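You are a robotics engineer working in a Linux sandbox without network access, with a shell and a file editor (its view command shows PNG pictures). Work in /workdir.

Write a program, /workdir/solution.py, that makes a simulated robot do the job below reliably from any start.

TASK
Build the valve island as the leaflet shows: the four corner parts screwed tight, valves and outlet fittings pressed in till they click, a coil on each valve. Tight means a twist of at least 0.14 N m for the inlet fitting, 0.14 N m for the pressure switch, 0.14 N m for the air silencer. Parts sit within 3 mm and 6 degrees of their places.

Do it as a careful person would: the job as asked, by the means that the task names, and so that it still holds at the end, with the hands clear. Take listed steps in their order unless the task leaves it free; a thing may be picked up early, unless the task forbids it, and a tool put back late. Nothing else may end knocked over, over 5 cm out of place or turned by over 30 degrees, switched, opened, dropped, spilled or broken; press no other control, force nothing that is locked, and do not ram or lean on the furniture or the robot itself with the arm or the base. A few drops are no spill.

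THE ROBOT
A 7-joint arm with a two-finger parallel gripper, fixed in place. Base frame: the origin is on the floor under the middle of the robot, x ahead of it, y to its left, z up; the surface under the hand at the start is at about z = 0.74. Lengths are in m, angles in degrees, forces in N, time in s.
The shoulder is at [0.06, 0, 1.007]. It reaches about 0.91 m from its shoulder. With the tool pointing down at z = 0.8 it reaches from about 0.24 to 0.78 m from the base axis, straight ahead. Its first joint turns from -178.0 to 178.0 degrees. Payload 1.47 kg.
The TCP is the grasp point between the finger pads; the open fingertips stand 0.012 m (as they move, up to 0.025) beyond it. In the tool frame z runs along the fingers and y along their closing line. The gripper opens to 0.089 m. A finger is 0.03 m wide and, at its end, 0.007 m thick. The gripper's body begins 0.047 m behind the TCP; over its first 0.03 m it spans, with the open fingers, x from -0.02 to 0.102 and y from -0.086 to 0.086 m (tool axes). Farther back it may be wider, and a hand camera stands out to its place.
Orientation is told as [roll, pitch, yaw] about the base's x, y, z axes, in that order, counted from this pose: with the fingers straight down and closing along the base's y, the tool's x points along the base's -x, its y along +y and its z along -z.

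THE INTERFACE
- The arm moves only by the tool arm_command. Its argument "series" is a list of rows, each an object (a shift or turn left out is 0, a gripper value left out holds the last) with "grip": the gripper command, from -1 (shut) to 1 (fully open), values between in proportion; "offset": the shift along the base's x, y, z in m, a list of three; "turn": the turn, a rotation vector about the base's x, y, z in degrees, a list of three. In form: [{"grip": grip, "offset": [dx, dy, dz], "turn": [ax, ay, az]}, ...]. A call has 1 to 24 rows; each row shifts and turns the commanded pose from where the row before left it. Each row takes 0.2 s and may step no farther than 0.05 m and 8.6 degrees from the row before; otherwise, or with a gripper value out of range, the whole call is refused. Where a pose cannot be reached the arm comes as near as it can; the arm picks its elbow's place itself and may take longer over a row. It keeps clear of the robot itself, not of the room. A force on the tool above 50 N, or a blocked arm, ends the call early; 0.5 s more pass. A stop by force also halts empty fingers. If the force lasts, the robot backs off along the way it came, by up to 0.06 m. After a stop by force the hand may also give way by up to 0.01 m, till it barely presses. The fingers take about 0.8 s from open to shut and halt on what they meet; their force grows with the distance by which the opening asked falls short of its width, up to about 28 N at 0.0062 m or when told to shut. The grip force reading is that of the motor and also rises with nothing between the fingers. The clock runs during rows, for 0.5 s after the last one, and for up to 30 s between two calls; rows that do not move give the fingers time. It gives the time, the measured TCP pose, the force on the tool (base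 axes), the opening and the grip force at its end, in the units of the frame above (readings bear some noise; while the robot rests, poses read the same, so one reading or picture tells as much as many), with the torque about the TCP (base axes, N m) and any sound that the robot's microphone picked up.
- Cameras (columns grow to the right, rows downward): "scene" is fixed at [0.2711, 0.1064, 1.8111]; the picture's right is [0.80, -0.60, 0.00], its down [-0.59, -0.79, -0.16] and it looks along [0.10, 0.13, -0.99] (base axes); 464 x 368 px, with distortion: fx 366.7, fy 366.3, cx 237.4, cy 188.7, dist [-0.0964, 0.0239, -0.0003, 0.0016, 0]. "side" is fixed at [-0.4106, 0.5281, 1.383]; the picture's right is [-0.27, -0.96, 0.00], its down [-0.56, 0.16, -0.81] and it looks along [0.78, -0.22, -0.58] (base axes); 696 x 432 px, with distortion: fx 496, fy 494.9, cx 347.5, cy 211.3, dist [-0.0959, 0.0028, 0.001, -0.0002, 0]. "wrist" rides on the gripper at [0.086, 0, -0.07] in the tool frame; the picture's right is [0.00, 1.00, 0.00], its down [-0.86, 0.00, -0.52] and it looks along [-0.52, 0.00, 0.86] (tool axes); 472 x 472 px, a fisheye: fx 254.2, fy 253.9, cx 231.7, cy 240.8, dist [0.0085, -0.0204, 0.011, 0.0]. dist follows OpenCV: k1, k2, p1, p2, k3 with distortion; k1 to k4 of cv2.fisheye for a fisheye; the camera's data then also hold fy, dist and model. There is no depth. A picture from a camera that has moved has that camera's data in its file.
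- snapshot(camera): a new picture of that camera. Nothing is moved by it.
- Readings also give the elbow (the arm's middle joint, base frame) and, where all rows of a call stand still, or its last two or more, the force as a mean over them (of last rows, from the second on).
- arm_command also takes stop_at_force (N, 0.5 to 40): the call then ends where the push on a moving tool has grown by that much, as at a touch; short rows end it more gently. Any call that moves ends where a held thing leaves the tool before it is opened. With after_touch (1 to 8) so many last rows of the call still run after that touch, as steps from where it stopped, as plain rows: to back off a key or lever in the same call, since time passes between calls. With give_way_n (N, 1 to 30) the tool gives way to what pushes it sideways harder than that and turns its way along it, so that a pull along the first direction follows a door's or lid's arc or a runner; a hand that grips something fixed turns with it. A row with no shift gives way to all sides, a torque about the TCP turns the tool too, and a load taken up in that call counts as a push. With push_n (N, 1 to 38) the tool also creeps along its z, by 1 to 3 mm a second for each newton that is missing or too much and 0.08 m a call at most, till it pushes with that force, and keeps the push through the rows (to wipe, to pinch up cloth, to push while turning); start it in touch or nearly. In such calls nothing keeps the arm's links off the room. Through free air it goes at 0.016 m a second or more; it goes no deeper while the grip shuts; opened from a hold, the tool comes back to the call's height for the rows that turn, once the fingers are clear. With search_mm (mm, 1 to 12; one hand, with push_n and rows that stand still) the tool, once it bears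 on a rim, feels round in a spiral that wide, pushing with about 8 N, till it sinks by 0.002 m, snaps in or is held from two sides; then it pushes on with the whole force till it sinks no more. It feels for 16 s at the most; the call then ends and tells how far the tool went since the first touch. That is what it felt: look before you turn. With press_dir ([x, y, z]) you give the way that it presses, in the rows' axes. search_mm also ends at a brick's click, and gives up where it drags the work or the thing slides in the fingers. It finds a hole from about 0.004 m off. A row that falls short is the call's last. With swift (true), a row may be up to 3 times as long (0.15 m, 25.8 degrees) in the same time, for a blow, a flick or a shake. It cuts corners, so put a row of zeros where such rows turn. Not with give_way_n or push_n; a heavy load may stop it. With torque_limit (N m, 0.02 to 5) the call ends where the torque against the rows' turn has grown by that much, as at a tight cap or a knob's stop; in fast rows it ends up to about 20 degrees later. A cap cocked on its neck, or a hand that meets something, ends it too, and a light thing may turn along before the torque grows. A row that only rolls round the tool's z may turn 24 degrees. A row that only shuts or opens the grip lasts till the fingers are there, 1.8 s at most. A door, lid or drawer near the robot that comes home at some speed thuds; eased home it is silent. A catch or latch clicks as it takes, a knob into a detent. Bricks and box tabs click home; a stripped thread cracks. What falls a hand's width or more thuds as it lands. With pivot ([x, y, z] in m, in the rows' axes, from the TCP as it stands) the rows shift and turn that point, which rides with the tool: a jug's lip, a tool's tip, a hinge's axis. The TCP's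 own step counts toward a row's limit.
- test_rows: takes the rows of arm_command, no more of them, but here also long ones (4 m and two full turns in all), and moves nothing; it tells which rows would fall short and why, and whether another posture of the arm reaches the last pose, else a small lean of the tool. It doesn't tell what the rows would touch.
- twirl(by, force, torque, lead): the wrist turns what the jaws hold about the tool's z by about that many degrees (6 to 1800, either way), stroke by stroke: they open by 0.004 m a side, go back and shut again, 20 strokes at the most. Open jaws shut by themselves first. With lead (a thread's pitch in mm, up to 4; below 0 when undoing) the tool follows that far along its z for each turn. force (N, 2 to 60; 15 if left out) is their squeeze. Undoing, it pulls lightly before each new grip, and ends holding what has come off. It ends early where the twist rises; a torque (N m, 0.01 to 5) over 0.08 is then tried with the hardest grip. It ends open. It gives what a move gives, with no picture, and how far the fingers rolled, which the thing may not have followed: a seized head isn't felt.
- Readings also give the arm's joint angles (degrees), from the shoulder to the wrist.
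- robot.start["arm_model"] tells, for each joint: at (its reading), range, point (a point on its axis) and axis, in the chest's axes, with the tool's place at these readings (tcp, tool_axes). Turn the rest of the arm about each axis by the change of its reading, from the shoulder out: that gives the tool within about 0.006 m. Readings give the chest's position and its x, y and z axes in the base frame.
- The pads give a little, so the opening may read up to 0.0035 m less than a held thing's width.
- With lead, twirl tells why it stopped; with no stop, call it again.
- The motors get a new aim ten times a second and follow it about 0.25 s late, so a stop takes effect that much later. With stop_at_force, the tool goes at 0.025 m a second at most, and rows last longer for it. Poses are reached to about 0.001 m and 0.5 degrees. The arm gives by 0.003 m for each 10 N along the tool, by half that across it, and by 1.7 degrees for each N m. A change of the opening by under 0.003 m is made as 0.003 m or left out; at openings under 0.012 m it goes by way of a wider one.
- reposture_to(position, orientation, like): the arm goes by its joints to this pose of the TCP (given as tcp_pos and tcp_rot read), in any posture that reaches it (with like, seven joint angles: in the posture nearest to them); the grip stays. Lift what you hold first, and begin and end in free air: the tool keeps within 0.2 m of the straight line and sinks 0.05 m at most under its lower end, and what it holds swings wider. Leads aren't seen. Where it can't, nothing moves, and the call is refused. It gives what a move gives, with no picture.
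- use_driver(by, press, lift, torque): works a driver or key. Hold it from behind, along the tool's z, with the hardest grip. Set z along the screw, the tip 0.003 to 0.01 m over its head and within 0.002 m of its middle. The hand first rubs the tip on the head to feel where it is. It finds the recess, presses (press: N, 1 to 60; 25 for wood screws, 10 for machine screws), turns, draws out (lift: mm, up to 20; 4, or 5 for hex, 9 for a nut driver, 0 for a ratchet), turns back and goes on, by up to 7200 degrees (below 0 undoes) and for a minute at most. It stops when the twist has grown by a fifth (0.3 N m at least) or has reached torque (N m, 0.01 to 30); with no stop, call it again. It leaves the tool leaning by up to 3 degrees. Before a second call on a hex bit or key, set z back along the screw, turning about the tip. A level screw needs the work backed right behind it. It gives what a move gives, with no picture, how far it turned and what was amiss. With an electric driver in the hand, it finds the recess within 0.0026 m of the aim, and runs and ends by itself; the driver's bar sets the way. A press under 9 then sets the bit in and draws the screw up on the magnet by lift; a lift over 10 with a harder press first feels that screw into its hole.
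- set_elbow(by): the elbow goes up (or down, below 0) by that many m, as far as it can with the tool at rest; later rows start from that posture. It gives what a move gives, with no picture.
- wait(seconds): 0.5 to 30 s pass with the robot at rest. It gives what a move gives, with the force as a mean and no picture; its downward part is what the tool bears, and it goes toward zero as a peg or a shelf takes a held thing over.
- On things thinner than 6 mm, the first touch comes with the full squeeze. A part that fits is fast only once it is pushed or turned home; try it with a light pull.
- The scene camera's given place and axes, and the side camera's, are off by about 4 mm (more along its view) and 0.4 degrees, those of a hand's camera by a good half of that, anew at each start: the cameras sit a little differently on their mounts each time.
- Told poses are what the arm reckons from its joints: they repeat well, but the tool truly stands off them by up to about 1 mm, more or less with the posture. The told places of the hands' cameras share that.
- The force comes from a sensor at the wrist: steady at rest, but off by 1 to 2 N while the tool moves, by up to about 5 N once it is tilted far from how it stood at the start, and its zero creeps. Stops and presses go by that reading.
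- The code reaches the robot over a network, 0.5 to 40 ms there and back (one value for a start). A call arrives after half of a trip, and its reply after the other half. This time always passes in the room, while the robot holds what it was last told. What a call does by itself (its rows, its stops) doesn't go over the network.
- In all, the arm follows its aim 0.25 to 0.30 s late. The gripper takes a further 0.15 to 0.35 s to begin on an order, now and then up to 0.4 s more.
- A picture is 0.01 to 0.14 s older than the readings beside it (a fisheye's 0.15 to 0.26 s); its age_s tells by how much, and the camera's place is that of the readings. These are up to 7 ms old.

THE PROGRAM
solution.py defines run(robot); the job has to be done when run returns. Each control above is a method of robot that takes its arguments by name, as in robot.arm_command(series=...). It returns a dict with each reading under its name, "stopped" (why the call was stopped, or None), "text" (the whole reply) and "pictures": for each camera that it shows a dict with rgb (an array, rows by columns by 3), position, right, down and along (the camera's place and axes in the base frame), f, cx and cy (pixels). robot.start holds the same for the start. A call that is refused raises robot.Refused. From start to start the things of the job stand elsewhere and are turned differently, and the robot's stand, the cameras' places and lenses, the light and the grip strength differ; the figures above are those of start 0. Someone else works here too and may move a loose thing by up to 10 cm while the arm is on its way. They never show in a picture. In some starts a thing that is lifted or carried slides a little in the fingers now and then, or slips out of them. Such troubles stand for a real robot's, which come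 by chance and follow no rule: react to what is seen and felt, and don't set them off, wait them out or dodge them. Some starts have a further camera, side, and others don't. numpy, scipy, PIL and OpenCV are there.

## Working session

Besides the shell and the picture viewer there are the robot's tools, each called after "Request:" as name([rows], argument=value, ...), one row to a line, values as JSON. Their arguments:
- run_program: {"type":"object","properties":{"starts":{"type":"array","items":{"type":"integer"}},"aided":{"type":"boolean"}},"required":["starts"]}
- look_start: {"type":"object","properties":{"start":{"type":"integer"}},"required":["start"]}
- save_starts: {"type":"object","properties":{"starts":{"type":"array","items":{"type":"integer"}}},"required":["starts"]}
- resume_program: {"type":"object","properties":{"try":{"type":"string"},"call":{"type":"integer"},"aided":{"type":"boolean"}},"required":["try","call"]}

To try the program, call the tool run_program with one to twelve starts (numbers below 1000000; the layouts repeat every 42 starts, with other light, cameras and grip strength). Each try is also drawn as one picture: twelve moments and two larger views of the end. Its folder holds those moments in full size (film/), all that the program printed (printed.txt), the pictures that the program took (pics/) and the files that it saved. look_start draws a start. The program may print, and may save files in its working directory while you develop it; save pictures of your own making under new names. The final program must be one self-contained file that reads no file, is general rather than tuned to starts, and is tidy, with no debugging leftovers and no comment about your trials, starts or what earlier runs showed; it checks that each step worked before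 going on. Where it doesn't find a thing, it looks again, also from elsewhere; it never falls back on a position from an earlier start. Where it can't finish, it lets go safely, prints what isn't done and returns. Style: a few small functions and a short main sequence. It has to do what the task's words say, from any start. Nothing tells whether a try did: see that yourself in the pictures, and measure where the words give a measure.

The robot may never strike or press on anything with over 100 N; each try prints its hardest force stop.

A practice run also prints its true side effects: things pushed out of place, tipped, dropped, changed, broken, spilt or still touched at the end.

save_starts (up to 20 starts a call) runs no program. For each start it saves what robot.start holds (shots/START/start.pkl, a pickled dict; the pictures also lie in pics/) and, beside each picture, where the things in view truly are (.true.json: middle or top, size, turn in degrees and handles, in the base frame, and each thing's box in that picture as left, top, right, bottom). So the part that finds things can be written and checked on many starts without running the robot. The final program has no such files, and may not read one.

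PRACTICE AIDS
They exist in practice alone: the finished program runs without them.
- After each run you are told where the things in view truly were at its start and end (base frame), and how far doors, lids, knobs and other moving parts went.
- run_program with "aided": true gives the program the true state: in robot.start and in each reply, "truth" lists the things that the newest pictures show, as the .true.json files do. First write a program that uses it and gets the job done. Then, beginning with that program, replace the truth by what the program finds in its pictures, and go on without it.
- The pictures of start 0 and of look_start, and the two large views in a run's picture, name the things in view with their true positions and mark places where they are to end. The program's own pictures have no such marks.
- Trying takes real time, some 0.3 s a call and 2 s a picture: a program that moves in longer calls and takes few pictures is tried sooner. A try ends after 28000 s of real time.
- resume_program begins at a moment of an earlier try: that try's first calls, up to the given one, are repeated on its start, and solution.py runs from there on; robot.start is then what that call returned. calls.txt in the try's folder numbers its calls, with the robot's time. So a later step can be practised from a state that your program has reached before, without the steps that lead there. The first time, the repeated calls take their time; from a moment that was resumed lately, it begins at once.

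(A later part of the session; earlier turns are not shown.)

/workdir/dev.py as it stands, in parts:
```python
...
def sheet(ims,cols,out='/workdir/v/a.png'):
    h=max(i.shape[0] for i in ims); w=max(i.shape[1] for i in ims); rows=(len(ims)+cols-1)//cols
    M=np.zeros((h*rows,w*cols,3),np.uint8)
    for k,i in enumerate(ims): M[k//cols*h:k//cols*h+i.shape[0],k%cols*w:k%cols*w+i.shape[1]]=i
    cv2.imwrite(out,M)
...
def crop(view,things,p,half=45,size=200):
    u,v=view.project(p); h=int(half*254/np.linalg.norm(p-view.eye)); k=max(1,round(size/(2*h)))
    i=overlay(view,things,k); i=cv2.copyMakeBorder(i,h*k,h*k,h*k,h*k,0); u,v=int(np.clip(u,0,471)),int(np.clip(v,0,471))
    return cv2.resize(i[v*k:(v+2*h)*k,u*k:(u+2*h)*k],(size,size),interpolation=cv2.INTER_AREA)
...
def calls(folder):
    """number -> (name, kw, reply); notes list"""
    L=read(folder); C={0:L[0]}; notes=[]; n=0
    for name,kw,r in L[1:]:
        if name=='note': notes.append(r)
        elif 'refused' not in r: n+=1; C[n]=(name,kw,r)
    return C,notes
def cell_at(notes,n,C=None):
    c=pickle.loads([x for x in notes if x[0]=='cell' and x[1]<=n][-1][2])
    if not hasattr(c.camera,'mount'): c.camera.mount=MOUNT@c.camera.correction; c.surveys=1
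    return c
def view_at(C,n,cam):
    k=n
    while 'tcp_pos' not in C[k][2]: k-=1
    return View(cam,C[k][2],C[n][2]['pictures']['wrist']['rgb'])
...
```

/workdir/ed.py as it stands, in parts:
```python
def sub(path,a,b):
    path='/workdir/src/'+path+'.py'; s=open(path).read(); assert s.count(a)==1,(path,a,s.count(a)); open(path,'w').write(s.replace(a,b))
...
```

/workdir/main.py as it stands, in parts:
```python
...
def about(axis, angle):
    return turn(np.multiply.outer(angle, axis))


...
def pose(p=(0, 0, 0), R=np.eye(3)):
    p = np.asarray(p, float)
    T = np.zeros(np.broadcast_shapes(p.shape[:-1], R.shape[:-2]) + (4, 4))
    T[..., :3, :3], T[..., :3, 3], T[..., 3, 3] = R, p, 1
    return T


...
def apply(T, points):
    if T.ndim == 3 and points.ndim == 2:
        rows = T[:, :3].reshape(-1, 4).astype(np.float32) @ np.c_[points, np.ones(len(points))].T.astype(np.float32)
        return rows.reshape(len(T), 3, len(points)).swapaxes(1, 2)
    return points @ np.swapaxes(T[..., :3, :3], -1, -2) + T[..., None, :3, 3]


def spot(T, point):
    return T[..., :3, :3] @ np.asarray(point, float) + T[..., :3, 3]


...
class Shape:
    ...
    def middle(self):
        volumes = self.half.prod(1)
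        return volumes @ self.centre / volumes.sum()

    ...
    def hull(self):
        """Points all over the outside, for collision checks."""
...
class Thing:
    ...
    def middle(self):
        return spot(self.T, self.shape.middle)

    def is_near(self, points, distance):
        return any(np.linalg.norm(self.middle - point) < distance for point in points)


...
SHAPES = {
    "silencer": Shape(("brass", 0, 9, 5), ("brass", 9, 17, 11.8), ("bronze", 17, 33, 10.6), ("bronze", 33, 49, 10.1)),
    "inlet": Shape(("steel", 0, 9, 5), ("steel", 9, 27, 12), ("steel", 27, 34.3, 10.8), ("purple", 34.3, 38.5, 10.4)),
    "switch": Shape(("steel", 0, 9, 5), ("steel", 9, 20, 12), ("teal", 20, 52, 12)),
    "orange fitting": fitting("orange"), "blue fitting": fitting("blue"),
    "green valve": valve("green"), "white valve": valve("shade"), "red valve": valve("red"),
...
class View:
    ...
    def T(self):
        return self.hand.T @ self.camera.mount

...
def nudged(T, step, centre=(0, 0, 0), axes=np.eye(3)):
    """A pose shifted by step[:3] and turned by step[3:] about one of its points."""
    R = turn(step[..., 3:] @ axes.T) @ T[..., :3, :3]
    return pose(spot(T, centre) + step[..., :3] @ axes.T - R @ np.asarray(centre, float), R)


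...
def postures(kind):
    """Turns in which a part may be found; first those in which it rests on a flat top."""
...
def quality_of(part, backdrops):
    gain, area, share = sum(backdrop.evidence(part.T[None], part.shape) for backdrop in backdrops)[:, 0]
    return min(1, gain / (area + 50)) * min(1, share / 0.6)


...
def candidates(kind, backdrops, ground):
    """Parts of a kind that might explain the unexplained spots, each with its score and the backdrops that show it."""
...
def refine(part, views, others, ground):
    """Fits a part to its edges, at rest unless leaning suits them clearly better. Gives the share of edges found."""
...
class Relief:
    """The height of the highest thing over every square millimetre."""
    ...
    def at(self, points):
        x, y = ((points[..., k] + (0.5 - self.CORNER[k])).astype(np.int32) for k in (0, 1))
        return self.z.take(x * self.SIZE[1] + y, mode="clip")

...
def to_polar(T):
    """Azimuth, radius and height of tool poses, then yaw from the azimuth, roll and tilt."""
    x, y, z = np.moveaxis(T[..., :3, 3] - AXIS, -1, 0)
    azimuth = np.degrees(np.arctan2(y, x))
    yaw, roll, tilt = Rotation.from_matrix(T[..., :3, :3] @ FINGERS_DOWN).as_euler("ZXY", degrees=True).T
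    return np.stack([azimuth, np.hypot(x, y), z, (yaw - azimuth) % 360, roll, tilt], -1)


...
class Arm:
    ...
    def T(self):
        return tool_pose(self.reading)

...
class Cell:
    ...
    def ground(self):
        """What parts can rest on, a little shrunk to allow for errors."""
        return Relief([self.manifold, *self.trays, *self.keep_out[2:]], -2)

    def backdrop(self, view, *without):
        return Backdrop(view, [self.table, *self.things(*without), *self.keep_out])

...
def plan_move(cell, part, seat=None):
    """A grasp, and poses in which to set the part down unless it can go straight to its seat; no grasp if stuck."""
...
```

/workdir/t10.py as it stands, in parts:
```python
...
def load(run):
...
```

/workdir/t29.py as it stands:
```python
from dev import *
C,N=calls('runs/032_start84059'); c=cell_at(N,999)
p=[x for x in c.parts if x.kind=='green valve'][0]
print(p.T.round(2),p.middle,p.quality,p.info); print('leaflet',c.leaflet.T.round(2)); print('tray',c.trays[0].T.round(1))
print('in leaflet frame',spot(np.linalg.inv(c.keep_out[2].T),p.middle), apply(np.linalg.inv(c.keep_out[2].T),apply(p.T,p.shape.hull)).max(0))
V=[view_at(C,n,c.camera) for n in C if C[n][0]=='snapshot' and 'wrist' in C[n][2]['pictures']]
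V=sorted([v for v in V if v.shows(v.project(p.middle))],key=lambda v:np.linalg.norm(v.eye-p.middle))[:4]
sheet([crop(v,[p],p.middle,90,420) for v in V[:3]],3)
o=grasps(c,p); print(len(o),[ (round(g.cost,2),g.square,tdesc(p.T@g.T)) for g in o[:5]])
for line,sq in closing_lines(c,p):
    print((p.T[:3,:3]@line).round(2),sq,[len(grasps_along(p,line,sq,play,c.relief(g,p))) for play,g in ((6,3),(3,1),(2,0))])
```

```bash
cd /workdir && cat src/g_job.py; cat dev.py shim.py ed.py
```

```text
# ---------------------------------------------------------------- taking and setting down


def lower(cell, goal, force, step=12):
    """Moves straight to a tool pose unless something is met; gives how far short of it the tool ended."""
    arm = cell.arm
    way, twist = (goal - arm.aim)[:3, 3], twist_between(arm.aim, goal)
    n = int(max(np.linalg.norm(way) / step, np.linalg.norm(twist) / 4)) + 1
    shares = np.arange(1, n + 1)[:, None] / n
    stopped = arm.follow(nudged(arm.aim, shares * np.r_[way, twist]), rest=2, stop_at_force=force)
    return np.linalg.norm((goal - arm.T)[:3, 3]) if stopped else 0


def find_again(cell, part, views):
    """Updates a part's pose from fresh views and gives how far it is from where it was thought to be."""
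    backdrops, ground = [cell.backdrop(view, part) for view in views], cell.ground()
    others = [other for other in cell.parts if other is not part]
    found = find_parts([part.kind], backdrops, ground, cell.table, others,
                       lambda p: p.is_near([part.middle], 15) + p.is_near([part.middle], 140))
    options = [Thing(part.kind, part.T), *found]
    merits = [refine(option, views, backdrops[0].things, ground) + quality_of(option, backdrops) for option in options]
    log("  merits", np.round(merits, 2), [round(quality_of(o, backdrops), 2) for o in options])  #DEV
    if max(merits) < 0.35:
        raise Trouble(f"the {part.kind} is not where it was")
    T, before = options[0 if merits[0] > 0.9 * merits[-1] else -1].T, apply(part.T, part.shape.hull)
    if part.family == "coil" and T[:3, 2] @ part.T[:3, 2] < 0 and abs(T[2, 2]) < 0.8:
        T = T @ pose(22 * Z, about(X, 180))
    if part.family != "valve":
        T[:3, :3] = swing(part.T[:3, 2], T[:3, 2]) @ part.T[:3, :3]
    part.T = T
    moved = np.linalg.norm(apply(T, part.shape.hull) - before, axis=1).max()
    log("  seen", part.kind, part.T[:3, 3].round(1), "up", round(T[2, 2], 3), "moved", round(moved, 1))  #DEV
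    return moved


def take(cell, part, grasp):
    """Looks at the part from close by and grasps it. Gives False if it lies otherwise than was planned for."""
    arm, goal = cell.arm, part.T @ grasp.T
    polar = to_polar(goal)
    cell.doubted.append(part.middle)
    views = [cell.look(part.middle, 150, polar[0] + polar[3], grasp.opening)]
    cell.go([backed_off(goal, 45)], grasp.opening)
    views.append(cell.snap())
    moved = find_again(cell, part, views)
    cell.doubted.pop()
    crowded = cell.relief(2, part).gap(apply(part.T @ grasp.T, hand(round(grasp.opening)).hull)) < 0
    if moved > (1.5 if crowded else 4):
        log("  replan", crowded)  #DEV
        return False
    level = (part.T @ grasp.T)[2, 3]
    fit(part, views, cell.things(part), (1, 1, 0.6, 0.3, 0.3, 2), (1.5, 1.5))
    goal = part.T @ grasp.T
    goal[2, 3] = (goal[2, 3] + level) / 2
    arm.settle()
    lower(cell, backed_off(goal, 35), 6)
    short = lower(cell, goal, 6)
    cell.failed.append(goal)
    if short > 3:
        raise Trouble("the fingers met something beside the part")
    if short:
        arm.follow([backed_off(arm.aim, 0.7)])
    arm.grip(0)
    arm.follow([], rest=2)
    log("  grip", round(arm.width, 1), "for", round(grasp.width, 1), "short", round(short, 1), "F", arm.force)  #DEV
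    if arm.width < 5 or (grasp.square and abs(arm.width - grasp.width) > 4.5):
        arm.grip(grasp.opening)
        raise Trouble(f"the {part.kind} was not grasped as planned")
    cell.failed.pop()
    held = np.linalg.inv(arm.T) @ part.T
    log("  held off", (held - np.linalg.inv(grasp.T))[:3, 3].round(2))  #DEV
    if grasp.square:
        held[:3, :3] = swing(held[:3, :3] @ grasp.T[:3, 1], Y) @ held[:3, :3]
        held[1, 3] = np.linalg.inv(grasp.T)[1, 3]
    cell.held, cell.taken_from = Thing(part.kind, held), ([part.T], grasp)
    cell.parts.remove(part)
    cell.last_seen, _ = seen_in_hand(cell, cell.snap(), held)
    return True


def lift(cell, distance=30):
    if lower(cell, backed_off(cell.arm.aim, distance), 25, 20) > 3:
        raise Trouble("the hand is held back")


def is_caught(cell, rise):
    """Lifts the held part gently; gives whether something holds it back."""
    return lower(cell, pose(rise * Z) @ cell.arm.aim, 5, 1) > 0


def let_go(cell, opening):
    """Opens the jaws and rises; what they held counts as a loose part again."""
    part = Thing(cell.held.kind, cell.arm.T @ cell.held.T)
    cell.parts.append(part)
    cell.held = None
    cell.arm.grip(opening)
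    cell.arm.follow([], rest=2)
    lift(cell, 45)
    return part


def seen_in_hand(cell, view, T):
    """The held part in tool axes as a view shows it, having perhaps slid and swung from T, and how well that fits."""
    tool = view.hand.T
    part = Thing(cell.held.kind, tool @ T)
    quality = fit(part, [view], [cell.table, *cell.things()], SLIPPING, (6, 3, 1.5, 1.5), axes=tool[:3, :3])
    return Thing(part.kind, np.linalg.inv(tool) @ part.T), quality


def look_in_hand(cell, view):
    """Follows the held part if it has slid in the jaws since it was last seen."""
    before = cell.last_seen
    options = [seen_in_hand(cell, view, pose(drop * Z) @ before.T) for drop in range(0, 25, 4)]
    now, quality = max(options, key=lambda option: option[1])
    log("  in hand", round(quality, 2), "slid", (now.middle - before.middle).round(1))  #DEV
    if quality > np.clip(options[0][1] + 0.1, 0.33, 0.43) and not now.is_near([before.middle], 1.5):
        log("  SLID")  #DEV
        cell.held.T, cell.last_seen = now.T @ np.linalg.inv(before.T) @ cell.held.T, now


def set_down(cell, places, grasp):
    """Carries the held part to the first of some poses that can be reached, feels for the ground and lets go."""
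    T = places[cell.go([backed_off(T @ np.linalg.inv(cell.held.T), 28) for T in places[:40]])]
    if grasp.square:
        look_in_hand(cell, cell.snap())
    goal = T @ np.linalg.inv(cell.held.T)
    cell.arm.settle()
    if not lower(cell, pose(4 * Z) @ goal, 4):
        lower(cell, pose(-12 * Z) @ cell.arm.aim, 3, 0.8)
    log("  set down", (cell.arm.T - goal)[:3, 3].round(1), "F", cell.arm.force)  #DEV
    part = let_go(cell, grasp.opening)
    part.T = at_rest(part, cell.ground())
    return part


# ---------------------------------------------------------------- mounting

# In the leaflet's order: the kind of part and the place of its lower end in the manifold's frame.
SEATS = [
    ("silencer", -113, 40, -SUNK), ("silencer", 113, 40, -SUNK),
    ("inlet", -113, -40, -SUNK), ("switch", 113, -40, -SUNK),
    *[("orange fitting", x, 52, -SUNK) for x in STATIONS],
    *[(f"{colour} valve", x, 0, -SUNK) for colour, x in zip(("green", "white", "green", "red"), STATIONS)],
    *[("coil", x, 12, 33.5) for x in STATIONS],
    *[("blue fitting", x, -52, -SUNK) for x in STATIONS],
]

# By family: the height over its seat at which a part first touches and below which it is in, the push and the twist.
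ENTRY = {"fitting": (8, 5, 5, 5), "valve": (9, 7.3, 11, 0.5), "coil": (26.5, 14, 5, 5)}
THREAD_ENTRY = (9, 8, 5, 5)


def locate_manifold(cell, views):
    """Fits the manifold to its rings in close views."""
    manifold = cell.manifold
    before, manifold.T = manifold.T, pose(manifold.T[:3, 3] * [1, 1, 0] + (TABLE + 27) * Z, manifold.T[:3, :3])
    load = [Thing("hand", view.hand.T @ cell.held.T, cell.held.shape) for view in views[-1:] if cell.held]
    quality = fit(manifold, views, cell.things(manifold) + load, (3, 3, 0.7, 0, 0, 1.5), (5, 2, 1.5, 1.5), RING_PIECES)
    log("  manifold", round(quality, 2), (manifold.T - before)[:3, 3].round(2), "yaw", round(np.degrees((manifold.T[:3, :3] @ before[:3, :3].T)[1, 0]), 2))  #DEV
    if quality < 0.4:
        manifold.T = before
        raise Trouble("the manifold is not where it was")


def off_seat(cell, T, seat):
    return (T - cell.manifold.T @ seat)[:3, 3]


def height(cell, seat):
    """How far the held part stands above its seat."""
    return off_seat(cell, cell.arm.T @ cell.held.T, seat)[2]


def is_at(cell, part, seat):
    """Whether a part stands upright in or on a seat."""
    return part.T[2, 2] > 0.98 and np.hypot(*off_seat(cell, part.T, seat)[:2]) < 3.5


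def state(cell, seat):  #DEV
    R = cell.arm.T[:3, :3]  #DEV
    return f"h {height(cell, seat):.2f} off {(R.T @ (cell.arm.T @ cell.held.T - cell.manifold.T @ seat)[:3, 3])[:2].round(2)} F {(R.T @ cell.arm.force).round(1)} {cell.arm.heard}"  #DEV
def enter(cell, seat):
    """Brings the held part over its seat and lets it slide into the mouth."""
    arm, (touch, inside, force, twist) = cell.arm, ENTRY.get(cell.held.family, THREAD_ENTRY)

    def above(h):
        return pose(h * Z) @ cell.manifold.T @ seat @ np.linalg.inv(cell.held.T)

    polar = to_polar(above(0))
    locate_manifold(cell, [cell.look(spot(cell.manifold.T, seat[:3, 3] * [0.7, 0.7, 0]), 165, polar[0] + polar[3])])
    cell.go([above(touch + 25)])
    lower(cell, above(touch + 5), 4)
    for offset in (0, 0), (0, 0), (-1.8, 0), (1.8, 0), (0, 1.5), (0, -1.5), (-3.6, 0), (3.6, 0):
        view = cell.snap()
        locate_manifold(cell, [view])
        look_in_hand(cell, view)
        arm.settle()
        lower(cell, above(touch + 2) @ pose([*offset, 0]), 4)
        log("  over", offset, state(cell, seat))  #DEV
        arm.push(force, twist)
        log("  pushed", state(cell, seat))  #DEV
        if inside - 1 < height(cell, seat) < touch - 1:
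            arm.push(force + 3, twist)
            log("  again", state(cell, seat))  #DEV
        if -5 < height(cell, seat) < inside:
            return
        arm.push(1)
        if is_caught(cell, max(3, touch + 7 - height(cell, seat))):
            log("  caught", state(cell, seat))  #DEV
            return
        arm.aim = arm.T
    raise Trouble(f"the {cell.held.kind} did not go in")


def press_home(cell):
    """Presses ever harder till the part clicks; gives whether it did."""
    for force in (24, 31, 38):
        cell.arm.push(force)
        log("  press", force, state(cell, cell.seat))  #DEV
        if cell.arm.heard:
            break
    cell.arm.push(2)
    return "snap" in cell.arm.heard or "click" in cell.arm.heard


def screw_tight(cell):
    """Turns the part on till the twist is well over the 0.14 N m asked for."""
    for _ in range(4):
        stopped = cell.arm.call("twirl", by=1800, force=20, torque=0.2, lead=2.0)
        log("  twirl", state(cell, cell.seat), cell.arm.reading["joint angles"][6], cell.arm.reading["text"].split("chest axes")[1].split("\n")[1:])  #DEV
        if "torque" in stopped:
            return
    raise Trouble(f"the {cell.held.kind} did not come tight")


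def check_seated(cell, part, seat):
    """Looks whether a part that has been let go sits in its seat, if need be from a second place."""
    for view in (cell.snap, lambda: cell.look(spot(cell.manifold.T, seat[:3, 3] * [0.4, -0.6, 0]), 170)):
        views = [view()]
        locate_manifold(cell, views)
        part.T = cell.manifold.T @ seat
        quality = fit(part, views, [cell.table, *cell.things(part)], (0.3, 0.3, 4, 0.5, 0.5, 0.5), (5, 2, 1.5))
        log("  seated", round(quality, 2), off_seat(cell, part.T, seat).round(2))  #DEV
        if quality > 0.25 and abs(off_seat(cell, part.T, seat)[2]) < 3.3:
            return
    raise Trouble(f"the {part.kind} is not seated")


def fetch(cell, kind, seat):
    """Grasps a part of a kind by its top, first standing it up on a tray or clearing its neighbours where need be."""
    cleared = []
    for _ in range(14):
        parts = [part for part in cell.parts if part.kind == kind]
        parts.sort(key=lambda part: (not is_at(cell, part, seat), -round(part.T[2, 2], 1)))
        if not parts:
            raise Trouble(f"no {kind} was found")
        distances = {other: min(np.linalg.norm(other.middle - part.middle) for part in parts)
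                     for other in cell.parts if other not in parts + cleared}
        for part in parts + [other for other in sorted(distances, key=distances.get) if distances[other] < 75]:
            grasp, places = plan_move(cell, part, seat if part in parts else None)
            if grasp:
                break
        else:
            raise Trouble(f"no {kind} lies where the fingers can take it")
        log(" plan", part.kind, part.middle.round(), "up", round(part.T[2, 2], 2), "cost", round(grasp.cost, 2), grasp.square, round(grasp.opening), to_polar(part.T @ grasp.T).round(), "->", places and to_polar(places[0] @ grasp.T).round())  #DEV
        if take(cell, part, grasp):
            if not places:
                return part, grasp
            lift(cell)
            moved = set_down(cell, places, grasp)
            cleared += [moved] if moved.kind != kind else []
    raise Trouble(f"no {kind} could be stood up")


def mount(cell, kind, at):
    """Mounts a part of a kind at a place of the manifold."""
    seat = pose(at)
    part, grasp = fetch(cell, kind, seat)
    cell.arm.heard = ""
    fast = is_at(cell, part, seat) and is_caught(cell, 9)
    if not fast:
        lift(cell)
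        seat = seat_poses(cell, part, grasp, seat)[0]
        enter(cell, seat)
    cell.taken_from = None
    cell.seat = seat  #DEV
    if part.family in ("valve", "fitting"):
        if not (press_home(cell) or fast):
            raise Trouble(f"the {kind} did not click")
    elif part.family == "coil":
        cell.arm.push(8)
        log("  coil", state(cell, seat))  #DEV
    else:
        circle = apply(cell.arm.T @ pose(-6 * -Z, about(Z, np.arange(0, 360, 10))), hand(34).hull)  #DEV
        log("  circle", [g for g in (-2, 0, 3, 6, 10, 20) if Relief([cell.leaflet], g).gap(circle).min() > 0][-1:])  #DEV
        screw_tight(cell)
    part = let_go(cell, grasp.width + 7)
    check_seated(cell, part, seat)
    cell.parts.remove(part)
    cell.manifold.shape = cell.manifold.shape.plus(part.shape, at)


# ---------------------------------------------------------------- the job


def free_hand(cell):
    """Puts back what the hand still holds, or else sets it down where it is; opens the hand and lifts it clear."""
    arm = cell.arm
    for step in (lambda: lift(cell, 15), lambda: set_down(cell, *cell.taken_from),
                 lambda: lower(cell, pose(-150 * Z) @ arm.aim, 3, 4)):
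        with suppress(Trouble, cell.robot.Refused):
            if cell.held and cell.taken_from and arm.width > 5:
                step()
    if cell.held:
        cell.held = None
        arm.grip(arm.width + 8)
    lower(cell, backed_off(arm.aim, max(0, 870 - arm.aim[2, 3])), 25, 20)


def look_round(cell, wanted):
    """Finds the furniture and the wanted parts."""
    arm = cell.arm
    if cell.calibrated:
        views = find_furniture(cell, to_polar(cell.manifold.T)[0])
    else:
        azimuth = work_azimuth(cell.robot.snapshot(camera="scene")["pictures"]["scene"])
        arm.shift(Z * max(0, 1070 - arm.T[2, 3]))
        arm.repost(from_polar([azimuth, 410, 1090, 90, 0, 0]))
        views = find_furniture(cell, azimuth)
        calibrate(cell, views)
    survey(cell, wanted, views)


def build(cell, left):
    """Mounts the parts one by one, striking them off the list; after a mishap it looks round anew and tries again."""
    mishaps, known = 0, False
    known = bool(cell.parts)  #DEV
    while left and mishaps < 8:
        try:
            if not known:
                free_hand(cell)
                look_round(cell, [kind for kind, *_ in left])
            cell.robot.save(cell, left)  #DEV
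            log("MOUNT", left[0])  #DEV
            mount(cell, left[0][0], left[0][1:])
            left.pop(0)
            mishaps, known = 0, True
        except Exception as trouble:
            if not isinstance(trouble, Trouble): log("CRASH", __import__("traceback").format_exc())  #DEV
            print(f"Looking round again: {trouble}.")
            log("TROUBLE", trouble)  #DEV
            mishaps, known = mishaps + 1, False


def run(robot):
    """Builds the valve island, takes the hand clear and says what, if anything, is left undone."""
    cell, left = Cell(robot), list(SEATS)
    build(cell, left)
    with suppress(Trouble, robot.Refused):
        free_hand(cell)
        cell.arm.shift(Z * max(0, 950 - cell.arm.aim[2, 3]))
    print("Not done: " + ", ".join(kind for kind, *_ in left) if left else "The valve island is built.")
import sys; sys.path.insert(0,'/workdir')
import json,pickle,glob,time,os
from main import *
import main
def old_view(png,cam):
    c=json.load(open(png[:-4]+'.json')); rgb=cv2.imread(png)[...,::-1].copy()
    return View(cam,{'tcp_pos':c['tcp'],'tcp_rot':c['rpy'],'width':c['width']},rgb)
def start_of(s): return pickle.load(open(f'/workdir/shots/{s}/start.pkl','rb'))
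def yaw_of(T): return np.degrees(np.arctan2(T[1,0],T[0,0]))
def overlay(view,things,k=2,others=(),col=(0,255,255),all_edges=False):
    i=cv2.resize(view.raw[...,::-1],None,fx=k,fy=k,interpolation=cv2.INTER_CUBIC).copy()
    for t in things:
        local,tan,piece=t.shape.edges(spot(np.linalg.inv(t.T),view.eye)); W=apply(t.T,local); rays=W-view.eye
        d,h,c=cast([t],view.eye,rays); ok=(d-1)*np.linalg.norm(rays,axis=1)>-1.5
        for u,v in view.project(W[ok]):
            u,v=int(round((u+.5)*k-.5)),int(round((v+.5)*k-.5))
            if 0<=u<i.shape[1]-1 and 0<=v<i.shape[0]-1: i[v:v+1+(k>1),u:u+1+(k>1)]=col
    return i
def sheet(ims,cols,out='/workdir/v/a.png'):
    h=max(i.shape[0] for i in ims); w=max(i.shape[1] for i in ims); rows=(len(ims)+cols-1)//cols
    M=np.zeros((h*rows,w*cols,3),np.uint8)
    for k,i in enumerate(ims): M[k//cols*h:k//cols*h+i.shape[0],k%cols*w:k%cols*w+i.shape[1]]=i
    cv2.imwrite(out,M)
from rec import read
def replay_views(folder):
    L=read(folder); cam=Camera(L[0][2]['pictures']['wrist']); V=[]; last=L[0][2]; notes=[]
    for n,kw,r in L[1:]:
        if n=='note': notes.append((len(V),r))
        elif n=='snapshot': V.append(View(cam,last,r['pictures']['wrist']))
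        elif 'tcp_pos' in r: last=r
    F=[r for k,r in notes if r[0]=='furniture'][0]; cam.correction=F[3]
    return cam,V,[Thing(k,T) for k,T in F[1]],F[2],L
ALL=['silencer']*2+['inlet','switch']+['orange fitting']*4+['green valve']*2+['white valve','red valve']+['coil']*4+['blue fitting']*4
def keepout(frame): return [Thing("aside", frame, Shape(("table", TABLE, 870, (100, 150), -250, 270), step=50)),Thing("aside", frame, Shape(("table", TABLE, 1300, (50, 300), -300, -100), step=50))]
def tilt_of(T): return np.degrees(np.arccos(np.clip(T[2,2],-1,1)))
def crop(view,things,p,half=45,size=200):
    u,v=view.project(p); h=int(half*254/np.linalg.norm(p-view.eye)); k=max(1,round(size/(2*h)))
    i=overlay(view,things,k); i=cv2.copyMakeBorder(i,h*k,h*k,h*k,h*k,0); u,v=int(np.clip(u,0,471)),int(np.clip(v,0,471))
    return cv2.resize(i[v*k:(v+2*h)*k,u*k:(u+2*h)*k],(size,size),interpolation=cv2.INTER_AREA)
class FakeRobot:
    def __init__(s,start): s.start=start
def cell_of(s,parts='fine'):
    cam,V,F,frame,L=replay_views(f'runs/012_start{s}')
    cam.white=tray_white(F[2:],V[:5])
    c=Cell(FakeRobot(L[0][2])); c.camera=cam; c.manifold,c.leaflet,*c.trays=F; c.frame=frame; c.keep_out=surroundings(frame,F[1]); c.views=V
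    c.parts=[Thing(k,T) for k,T in pickle.load(open(f'v/{parts}{s}.pkl','rb'))]
    return c
def tdesc(T):
    p=to_polar(T); return f"r{p[1]:.0f} z{p[2]:.0f} yaw{p[3]:.0f} roll{p[4]:.0f} tilt{p[5]:.0f}"
def calls(folder):
    """number -> (name, kw, reply); notes list"""
    L=read(folder); C={0:L[0]}; notes=[]; n=0
    for name,kw,r in L[1:]:
        if name=='note': notes.append(r)
        elif 'refused' not in r: n+=1; C[n]=(name,kw,r)
    return C,notes
def cell_at(notes,n,C=None):
    c=pickle.loads([x for x in notes if x[0]=='cell' and x[1]<=n][-1][2])
    if not hasattr(c.camera,'mount'): c.camera.mount=MOUNT@c.camera.correction; c.surveys=1
    return c
def view_at(C,n,cam):
    k=n
    while 'tcp_pos' not in C[k][2]: k-=1
    return View(cam,C[k][2],C[n][2]['pictures']['wrist']['rgb'])
def zoom(C,n,box=(118,150,354,386),k=2.5):
    i=C[n][2]['pictures']['wrist']['rgb'][box[1]:box[3],box[0]:box[2],::-1]
    i=cv2.resize(i,None,fx=k,fy=k,interpolation=cv2.INTER_CUBIC).copy(); cv2.putText(i,str(n),(4,16),0,.55,(0,255,255),1); return i
MOUNT = pose([85.7, 0, -70.3], np.array([[0, -0.8558, -0.5173], [1, 0, 0], [0, -0.5173, 0.8558]]))
"""dev only"""
import sys; sys.path.insert(0,'/workdir')
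import main
from main import *
from rec import Rec
import time,pickle,os,traceback
def begin(robot,resume=None):
    robot=Rec(robot); f=open('log.txt','w')
    def log(*a): print(f'[{robot.n} {robot.t:.0f}]',*a,file=f,flush=True)
    main.log=log
    cell=None
    if resume:
        folder,n=resume
        with open(f'/workdir/{folder}/log.pkl','rb') as g:
            while True:
                name,kw,r=pickle.load(g)
                if name=='note' and r[0]=='cell' and r[1]==n: cell=pickle.loads(r[2]); cell.left=r[3] if len(r)>3 else None; break
        cell.robot=cell.arm.robot=robot; robot.n=n
    return robot,cell,log
def sub(path,a,b):
    path='/workdir/src/'+path+'.py'; s=open(path).read(); assert s.count(a)==1,(path,a,s.count(a)); open(path,'w').write(s.replace(a,b))
def redo(path,name,text):
    """replace a top-level def by text"""
    import re
    path='/workdir/src/'+path+'.py'; s=open(path).read()
    m=re.search(r'^def '+name+r'\(.*?(?=^\S|\Z)',s,re.S|re.M) 
    m=re.compile(r'^def '+name+r'\(.*\n(?:(?:[ \t].*)?\n)*',re.M).search(s); assert m,name
    open(path,'w').write(s[:m.start()]+text.strip('\n')+('\n\n\n' if m.end()<len(s) else '\n')+s[m.end():])
```

```bash
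cd /workdir && python3 t29.py 2>&1 | tail -40; ls runs/030_start84059 runs/032_start84059; cat runs/032_start84059/log.txt
```

```text
[[-0.0000e+00 -1.0000e+00  4.0000e-02  6.0176e+02]
 [-0.0000e+00  4.0000e-02  1.0000e+00  1.0421e+02]
 [-1.0000e+00  0.0000e+00 -0.0000e+00  7.7100e+02]
 [ 0.0000e+00  0.0000e+00  0.0000e+00  1.0000e+00]] [602.46849926 130.48490305 770.99500636] 0.8298087657689318 (0.22084889919797646, 0.17162609114993674)
leaflet [[-1.0000e-02  5.0000e-01 -8.7000e-01  6.2273e+02]
 [-1.0000e+00 -0.0000e+00  0.0000e+00 -2.6360e+01]
 [ 0.0000e+00  8.7000e-01  5.0000e-01  7.4400e+02]
 [ 0.0000e+00  0.0000e+00  0.0000e+00  1.0000e+00]]
tray [[  0.    1.    0.  447.2]
 [ -1.    0.    0.  220. ]
 [  0.    0.    1.  756. ]
 [  0.    0.    0.    1. ]]
in leaflet frame [-156.73881793  -21.05435201   30.99500636] [-129.86844443    6.82748445   41.9981203 ]
0 []
[-1.    0.04  0.  ] True [0, 0, 0]
[ 0. -1.  0.] False [0, 0, 0]
[-0.98 -0.22  0.  ] False [0, 0, 0]
[-0.89 -0.47 -0.  ] False [0, 0, 0]
[-0.73 -0.68  0.  ] False [0, 0, 0]
[-0.53 -0.85 -0.  ] False [0, 0, 0]
[-0.3  -0.95  0.  ] False [0, 0, 0]
[-0.04 -1.   -0.  ] False [0, 0, 0]
[ 0.22 -0.98 -0.  ] False [0, 0, 0]
[ 0.47 -0.89 -0.  ] False [0, 0, 0]
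[ 0.68 -0.73  0.  ] False [0, 0, 0]
[ 0.85 -0.53  0.  ] False [0, 0, 0]
[ 0.95 -0.3  -0.  ] False [0, 0, 0]
runs/030_start84059:
calls.txt
film
film.png
pics
printed.txt
solution.py

runs/032_start84059:
calls.txt
film
film.png
log.pkl
log.txt
pics
printed.txt
solution.py
[6 1353]   options [(1.54, [439.0, -85.0]), (1.32, [438.0, -87.0]), (0.58, [401.0, -68.0])]
[20 1384] calibrated 0.89
[26 1398] elbow 13 -10.3 [-0.9  0.3  0.3]
[38 1412] elbow 14 -24.2 [ 0.6  0.6 -0.1]
[40 1413] survey 10 of 10 coil [509, 59, 751] 0.00 q0.69 e0.86; blue fitting [291, -298, 747] -0.00 q0.63 e0.88; blue fitting [294, -481, 747] 0.00 q0.51 e0.84; green valve [602, 130, 771] -0.00 q0.83 e0.22
```

View /workdir/v/a.png

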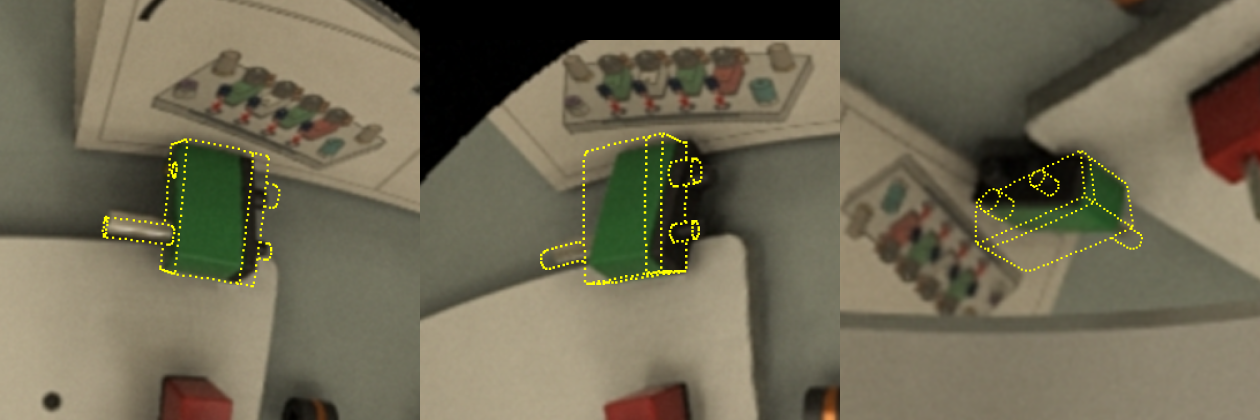

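```bash
cd /workdir && cat t6.py; cat build.sh; head -30 t2[0-8].py | cut -c1-200 | head -220; nproc
```

```text
"""re-run all surveys of recorded runs"""
from dev import *
import re,sys
for f in sys.argv[1:]:
  C,N=calls(f'runs/{f}'); lines=open(f'runs/{f}/log.txt').read().split('\n')
  for i,n in list(enumerate([int(re.match(r'\[(\d+) ',l)[1]) for l in lines if ' survey ' in l]))[:int(os.environ.get("K",99))]:
    note=[x for x in N if x[0]=='cell' and x[1]==n]
    if not note: continue
    c=pickle.loads(note[0][2]); old=c.parts; c.parts=[]; want=[k for k,*_ in note[0][3]]
    ns=[k for k in C if C[k][0]=='snapshot' and k<=n]
    c.table=find_table([view_at(C,k,c.camera) for k in (ns[-13:-8] if i else ns[-16:-11])],c.frame)
    t=time.process_time(); new=find_parts(want,[c.backdrop(view_at(C,k,c.camera)) for k in ns[-8:]],c.ground(),c.table,[],lambda p:1)
    d=[(min([np.linalg.norm(p.middle-o.middle) for o in old if o.kind==p.kind] or [999]),p) for p in new]
    print(f,n,len(want),len(old),len(new),round(time.process_time()-t),'s',[(p.kind,round(x),p.middle.round().tolist(),round(p.T[2,2],2),round(p.quality,2),round(max(p.info),2)) for x,p in d if x>2.5 or max(p.info)<0.5],flush=True)
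#!/bin/sh
cd /workdir; cat src/[a-z]_*.py > main.py
==> t20.py <==
from dev import *
C,N=calls('runs/024_start29'); n=575
c=cell_at(N,n); c.parts=[]
left=[x for x in N if x[0]=='cell' and x[1]==n][-1][3]
ns=[k for k in C if C[k][0]=='snapshot' and k<=n][-8:]
V=[view_at(C,k,c.camera) for k in ns]
bd=[c.backdrop(v) for v in V]
for s,p,near in candidates('green valve',bd,c.ground()):
    q=quality_of(p,near); m=p.middle.round(); u=p.T[2,2]; e=refine(p,[b.view for b in near],bd[0].things,c.ground())
    print(round(s),m,round(u,2),round(q,2),round(e,2),p.middle.round(),len(near))
new=find_parts([k for k,*_ in left],bd,c.ground(),c.table,[],lambda p:1)
print([(p.kind,p.middle.round().tolist(),round(p.quality,2),round(max(p.info),2)) for p in new])
P=np.array([162,552,782.])
sheet([crop(v,new,P,80,340) for v in V[:4]],4)

==> t21.py <==
from dev import *
import sys
ims=[]
for f,n,first in eval(sys.argv[1]):
    C,N=calls(f'runs/{f}')
    note=[x for x in N if x[0]=='cell' and x[1]==n]
    c=pickle.loads(note[0][2]); old=c.parts; c.parts=[]; want=[k for k,*_ in note[0][3]]
    ns=[k for k in C if C[k][0]=='snapshot' and k<=n]
    c.table=find_table([view_at(C,k,c.camera) for k in (ns[-16:-11] if first else ns[-13:-8])],c.frame)
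    V=[view_at(C,k,c.camera) for k in ns[-8:]]
    new=find_parts(want,[c.backdrop(v) for v in V],c.ground(),c.table,[],lambda p:1)
    for o in old:
        if min([np.linalg.norm(p.middle-o.middle) for p in new if o.kind==p.kind] or [999])>2.5:
            print(f,n,o.kind,o.middle.round(),o.T[2,2].round(2),round(o.quality,2),np.round(o.info,2),'table',spot(np.linalg.inv(c.table.T),o.middle).round(),c.table.shape.half[0])
            bd=[c.backdrop(v) for v in V]
            for s,p,near in candidates(o.kind,bd,c.ground()):
                if np.linalg.norm(p.middle-o.middle)<30:
                    q=quality_of(p,near); m=p.middle.round(); u=p.T[2,2]; e=refine(p,[b.view for b in near],bd[0].things,c.ground())
                    print('   ',round(s),m,round(u,2),round(q,2),round(e,2),p.middle.round(),len(near),[(x.kind,round(overlap(p,x),2)) for x in new if overlap(p,x)>0])
            ims+=[crop(b.view,new,o.middle,50,300) for b in (showing(bd,o.middle)*4)[:4]]
sheet(ims,4)

==> t22.py <==
from dev import *
C,N=calls('runs/021_start19'); n=849
c=cell_at(N,n); ns=[k for k in C if C[k][0]=='snapshot' and k<=n]
print(ns[-16:]); 
for k in ns[-14:]: print(k,tdesc(view_at(C,k,c.camera).hand.T))
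t=find_table([view_at(C,k,c.camera) for k in ns[-13:-8]],c.frame)
for t in (t,c.table): print(apply(np.linalg.inv(c.frame)@t.T, grid([-1,1],[-1,1],[0])*t.shape.half[0])[:,:2].round().astype(int).tolist())

==> t23.py <==
from dev import *
ims=[]
for f,n in (('025_start145',242),('025_start135',101),('025_start135',442),('025_start138',488)):
    C,N=calls('runs/'+f); c=cell_at(N,n)
    for k in range(n-3,n+1):
        name,kw,r=C[k]
        if 'tcp_pos' in r: print(f,k,name,len(kw.get('series',[])),np.round(tool_pose(r)[:3,3],1),r['contact_force'],r['stopped'], np.sum([x.get('offset',[0,0,0]) for x in kw.get('series',[])],0).roun
    ns=[k for k in C if C[k][0]=='snapshot' and k<=n][-2:]
    ims+=[zoom(C,ns[0],(118,20,354,256),1.7),zoom(C,ns[1],(118,130,354,366),1.7)]
sheet(ims,4)

==> t24.py <==
from dev import *
C,N=calls('runs/025_start135')
for k in range(256,270):
    name,kw,r=C[k]
    if 'tcp_pos' in r: print(k,name,len(kw.get('series',[])),{a:b for a,b in kw.items() if a!='series'},np.round(tool_pose(r)[:3,3],1),r['contact_force'],round(r['width']*1000,1),(r['stopped'] or '')[
ns=[k for k in range(255,274) if C[k][0]=='snapshot']
sheet([zoom(C,k,(118,130,354,366),1.7) for k in ns],4)

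==> t25.py <==
"""collect in-hand pairs at entry"""
from dev import *
import re
out=[]
TYP={'fitting':1.0,'valve':4.6,'coil':0.6,'silencer':5.0,'inlet':5.1,'switch':5.4}
for f in sorted(glob.glob('runs/02[3-6]_start*/log.txt')):
    if '023_start11' in f or '023_start9/' in f: continue
    L=open(f).read().split('\n'); C,N=calls(f[:-8]); got=False
    for i,l in enumerate(L):
        if 'MOUNT' in l: kind=re.search(r"'(.*?)'",l)[1]
        if 'held off' in l: n0=int(l.split()[0][1:])+1; got=False
        if ' over (0, 0)' in l and not got:
            got=True; j=i-1; used='SLID' in L[j]; j-=used
            n1=int(L[j].split()[0][1:]); slid=float(re.search(r'slid \[(.*?)\]',L[j])[1].split()[2])
            if 'pushed' not in L[i+1]: continue
            h=float(re.search(r'pushed h (\S+)',L[i+1])[1]); true=h-TYP[kind.split()[-1]]+used*slid
            if abs(true)>1.5 or len(out)%3==0 or kind=='silencer':
                c=cell_at(N,n1); c.parts=[]; out.append((f[5:-8],kind,n1,c,view_at(C,n0,c.camera),view_at(C,n1,c.camera),true,slid,used))
            else: out.append(None)
out=[o for o in out if o]
for o in out:
    for v in o[4:6]: v.rgb=None
pickle.dump(out,open('v/inhand.pkl','wb')); print(len(out))
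for o in out:
    if abs(o[6])>1.5: print(o[:3],round(o[6],1),o[7],o[8])

==> t26.py <==
from dev import *
out=pickle.load(open('v/inhand.pkl','rb'))
res=[]
for name,kind,n,c,v0,v1,true,slid,used in out:
    if kind=='coil' and abs(true)>1.5 and not used: true=0
    fam=kind.split()[-1]
    for v in (v0,v1): v.rgb=cv2.GaussianBlur(v.raw.astype(np.float32),(0,0),.6)
    sh=SHAPES[kind]; width=np.ptp(sh.hull[sh.hull[:,2]>TIP_LEVEL[fam],0])
    best=None
    drops=np.arange(-4,25,1.0); curves=[]
    bds=[c.backdrop(v) for v in (v0,v1)]
    for y in ([X,-X] if fam=='valve' else [X]):
        held=np.linalg.inv(pose(Z*(TIP_LEVEL[fam]+fingertip(round(width))),np.c_[np.cross(y,-Z),y,-Z]))
        cs=[b.evidence(b.view.hand.T@pose(np.outer(drops,Z))@held,sh) for b in bds]
        if best is None or cs[0][0].max()>best[0][0].max(): best=cs
    d=[drops[(x[0]/(x[1]+50)).argmax()] for x in best]; q=[(x[0]/(x[1]+50)).max() for x in best]
    res.append((kind,d[1]-d[0]-true,d[0]))
    if abs(true)>1.5 or abs(d[1]-d[0])>2: print(name,kind,n,'true',round(true,1),'edge',slid,used,'colour',d,np.round(q,2),flush=True)
for k in SHAPES:
    r=np.array([x[1:] for x in res if x[0]==k])
    if len(r): print(k,len(r),np.percentile(r[:,0],[0,10,50,90,100]).round(1),np.percentile(r[:,1],[0,50,100]))

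==> t27.py <==
from dev import *
import re
seen={}
for f in sorted(glob.glob('runs/0[12]*_start*/log.txt'))[::-1]:
    s=int(re.search(r'start(\d+)',f)[1])%42
    if s in seen or not open(f).read().count('survey'): continue
    try:
        C,N=calls(f[:-8]); c=pickle.loads([x for x in N if x[0]=='cell'][0][2])
        if not hasattr(c.camera,'mount'): c.camera.mount=MOUNT@c.camera.correction
        ns=[k for k in C if C[k][0]=='snapshot' and 'wrist' in C[k][2]['pictures'] and k<45]
        P=apply(c.leaflet.T,grid(np.arange(297,0,-1.5),np.arange(-210,210,1.5),[0])[:,[1,0,2]])
        V=max((view_at(C,k,c.camera) for k in ns),key=lambda v:(v.shows(v.project(P)).mean()-0.9).clip(0)*5+np.ptp(v.project(P)[:,1])/300*v.shows(v.project(P)).mean()**3)
        im=(V.sample(V.project(P))*230).clip(0,255).reshape(198,280,3)[...,::-1].astype(np.uint8).copy(); cv2.putText(im,str(s),(4,14),0,.5,(0,0,255),1); seen[s]=im
    except Exception as e: print(f,e)
print(len(seen)); sheet([seen[k] for k in sorted(seen)],6)

==> t28.py <==
from dev import *
out=pickle.load(open('v/inhand.pkl','rb'))
res=[]
for name,kind,n,c,v0,v1,true,slid,used in out:
    if kind=='coil' and abs(true)>1.5 and not used: true=0
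    fam=kind.split()[-1]
    for v in (v0,v1): v.rgb=cv2.GaussianBlur(v.raw.astype(np.float32),(0,0),.6)
    sh=SHAPES[kind]; width=np.ptp(sh.hull[sh.hull[:,2]>TIP_LEVEL[fam],0])
    c.held=Thing(kind,np.eye(4))
    firsts=[seen_in_hand(c,v0,np.linalg.inv(pose(Z*(TIP_LEVEL[fam]+fingertip(round(width))),np.c_[np.cross(y,-Z),y,-Z]))) for y in ([X,-X] if fam=='valve' else [X])]
    before,q0=max(firsts,key=lambda o:o[1])
    opts=[seen_in_hand(c,v1,pose(d*Z)@before.T) for d in range(0,21,4)]
    res.append((name,kind,n,true,q0,[((o.middle-before.middle)[2],q) for o,q in opts]))
pickle.dump(res,open('v/inhand_res.pkl','wb'))
for name,kind,n,true,q0,o in res:
    a=max(o[:3],key=lambda x:x[1]); b=max(o,key=lambda x:x[1])
    if abs(true)>3 or (abs(b[0]-a[0])>1.5): print(name,kind,n,'true %.1f q0 %.2f narrow %.1f %.2f wide %.1f %.2f'%(true,q0,*a,*b))
2
```

```bash
cd /workdir && cp -r src src_030 && cat > t30.py <<'E'
from dev import *
C,N=calls('runs/032_start84059'); c=cell_at(N,999); old=c.parts; c.parts=[]
ns=[k for k in C if C[k][0]=='snapshot' and 'wrist' in C[k][2]['pictures']][-8:]
V=[view_at(C,k,c.camera) for k in ns]
P=np.array([603,136,761.])
for name,g in (('old',c.ground()),('slab',Relief([c.manifold,*c.trays,c.leaflet],-2))):
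    bd=[c.backdrop(v) for v in V]; best=None
    for s,p,near in candidates('green valve',bd,g):
        if not p.is_near([P],50): continue
        q=quality_of(p,near); m=p.middle.round(); u=p.T[2,:3].round(2); e=refine(p,[b.view for b in near],bd[0].things,g)
        print(name,round(s),m,u,round(q,2),round(e,2),p.middle.round(),p.T[2,:3].round(2),len(near))
        if best is None or e>best[0]: best=(e,p,near)
pickle.dump(best[1].T,open('v/g.pkl','wb'))
sheet([crop(b.view,[best[1]],P,70,400) for b in best[2]],4)
E
python3 t30.py
```

```text
old 1041 [603. 131. 769.] [-1.  0.  0.] 0.82 0.29 [602. 132. 771.] [-1.  0.  0.] 2
old 1087 [602. 130. 769.] [-1.  0.  0.] 0.83 0.22 [602. 130. 771.] [-1.  0. -0.] 2
slab 1018 [601. 128. 767.] [-1.  0.  0.] 0.75 0.33 [601. 128. 767.] [-1.  0. -0.] 2
slab 1394 [601. 127. 759.] [-0.81  0.59 -0.01] 0.88 0.43 [603. 128. 763.] [-0.92  0.39 -0.01] 2
```

View /workdir/v/a.png

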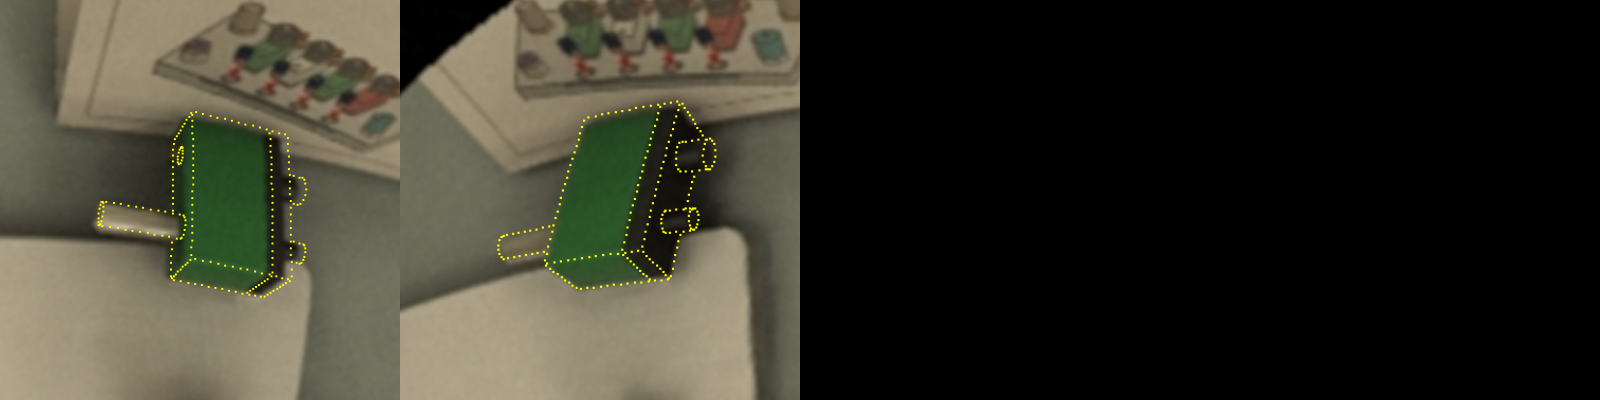

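```bash
cd /workdir && python3 - <<'E'
from ed import *
sub('e_world','Relief([self.manifold, *self.trays, *self.keep_out[2:]], -2)','Relief([self.manifold, self.leaflet, *self.trays], -2)')
E
./build.sh; cat > t31.py <<'E'
"""drop parts near obstacles -> v/drops.pkl"""
from dev import *
rng=np.random.default_rng(1)
cells=[]
for f in sorted(glob.glob('runs/029_start*'))[:8]:
    C,N=calls(f); notes=[x for x in N if x[0]=='cell']
    for k in (1,len(notes)//2,len(notes)-2):
        c=pickle.loads(notes[k][2]); cells.append((c,[s[0] for s in notes[k][3]]))
def drop(T,shape,g):
    gap=g.gap(apply(T,shape.hull)); T=T.copy(); T[...,2,3]-=gap; return T
out=[]; total=0
while len(out)<500:
    i=rng.integers(len(cells)); c,left=cells[i]
    kind=left[rng.integers(len(left))]; sh=SHAPES[kind]
    c.relief_cache=getattr(c,'relief_cache',None) or Relief([c.manifold,c.leaflet,*c.trays,*c.parts],0); g=c.relief_cache
    for _ in range(6):
        span=np.linalg.norm(c.trays[0].T[:3,3]-c.trays[1].T[:3,3])
        p=spot(c.frame,[rng.uniform(-100,span+100),rng.uniform(-150,230),800])
        q=spot(np.linalg.inv(c.table.T),p)
        if (np.abs(q[:2])>c.table.shape.half[0][:2]-15).any() or spot(np.linalg.inv(c.keep_out[2].T),p)[1]>0 and abs(spot(np.linalg.inv(c.keep_out[2].T),p)[0])<215: continue
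        R=about(Z,rng.uniform(0,360))@postures(kind)[0][rng.integers(len(postures(kind)[0]))]
        T=drop(pose(p-R@sh.middle,R),sh,g)
        for k in range(60):
            steps=rng.normal(size=(60,6))*np.array([1,1,0,3,3,3])*(1 if k<40 else 0.4); steps[0]=0
            P=drop(nudged(T[None],steps,sh.middle),sh,g); h=spot(P,sh.middle)[:,2]+0.05*np.linalg.norm(steps[:,:2],axis=1)
            T=P[h.argmin()]
        total+=1
        part=Thing(kind,T); hull=apply(T,sh.hull)
        if np.ptp(g.at(hull[:,None]+14*np.array([X,-X,Y,-Y])))>5: out.append((i,kind,T))
for c,_ in cells: c.relief_cache=None
pickle.dump((cells,out,total),open('v/drops.pkl','wb')); print(len(out),total)
E
time python3 t31.py
cat > t32.py <<'E'
from dev import *
cells,out,total=pickle.load(open('v/drops.pkl','rb'))
which=eval(sys.argv[1]); res={}
for n in which:
    i,kind,T=out[n]; c=cells[i][0]; part=Thing(kind,T); c.parts.append(part); t=time.process_time()
    g,places=plan_move(c,part); c.parts.remove(part)
    res[n]=g and g.cost
    near=[round(np.linalg.norm(o.middle-part.middle)) for o in c.parts if o.is_near([part.middle],75)]
    if not g or len(sys.argv)>2: print(n,kind,g and (round(g.cost,2),g.square,round(g.width)),'up',T[2,:3].round(2),'z',round(part.middle[2]),'man',spot(np.linalg.inv(c.manifold.T),part.middle)[:2].round(),'leaf',spot(np.linalg.inv(c.keep_out[2].T),part.middle)[:2].round(),'r',round(to_polar(pose(part.middle))[1]),near,round(time.process_time()-t,1),flush=True)
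print('stuck',[n for n in res if res[n] is None],len(res))
E
(timeout 500 python3 t32.py "range(0,200,2)" > v/mc0.txt 2>&1 & timeout 500 python3 t32.py "range(1,200,2)" > v/mc1.txt 2>&1; wait); cat v/mc0.txt v/mc1.txt
```

```text
504 855
Still running in the background as job /tmp/bash_jobs.1000/bce77f96c1ca (pid 11194).
real	1m58.793s
user	1m29.106s
sys	0m40.782s
```

```bash
cd /workdir && cat v/mc0.txt v/mc1.txt
```

```text
0 blue fitting None up [-1.   -0.05  0.  ] z 774 man [-0. -7.] leaf [  20. -191.] r 413 [] 20.6
30 coil None up [-1.   -0.06  0.  ] z 751 man [ 150. -114.] leaf [153. -10.] r 622 [] 11.5
15 green valve None up [-1.  0.  0.] z 751 man [-104.   97.] leaf [ -48. -325.] r 319 [] 4.7
```

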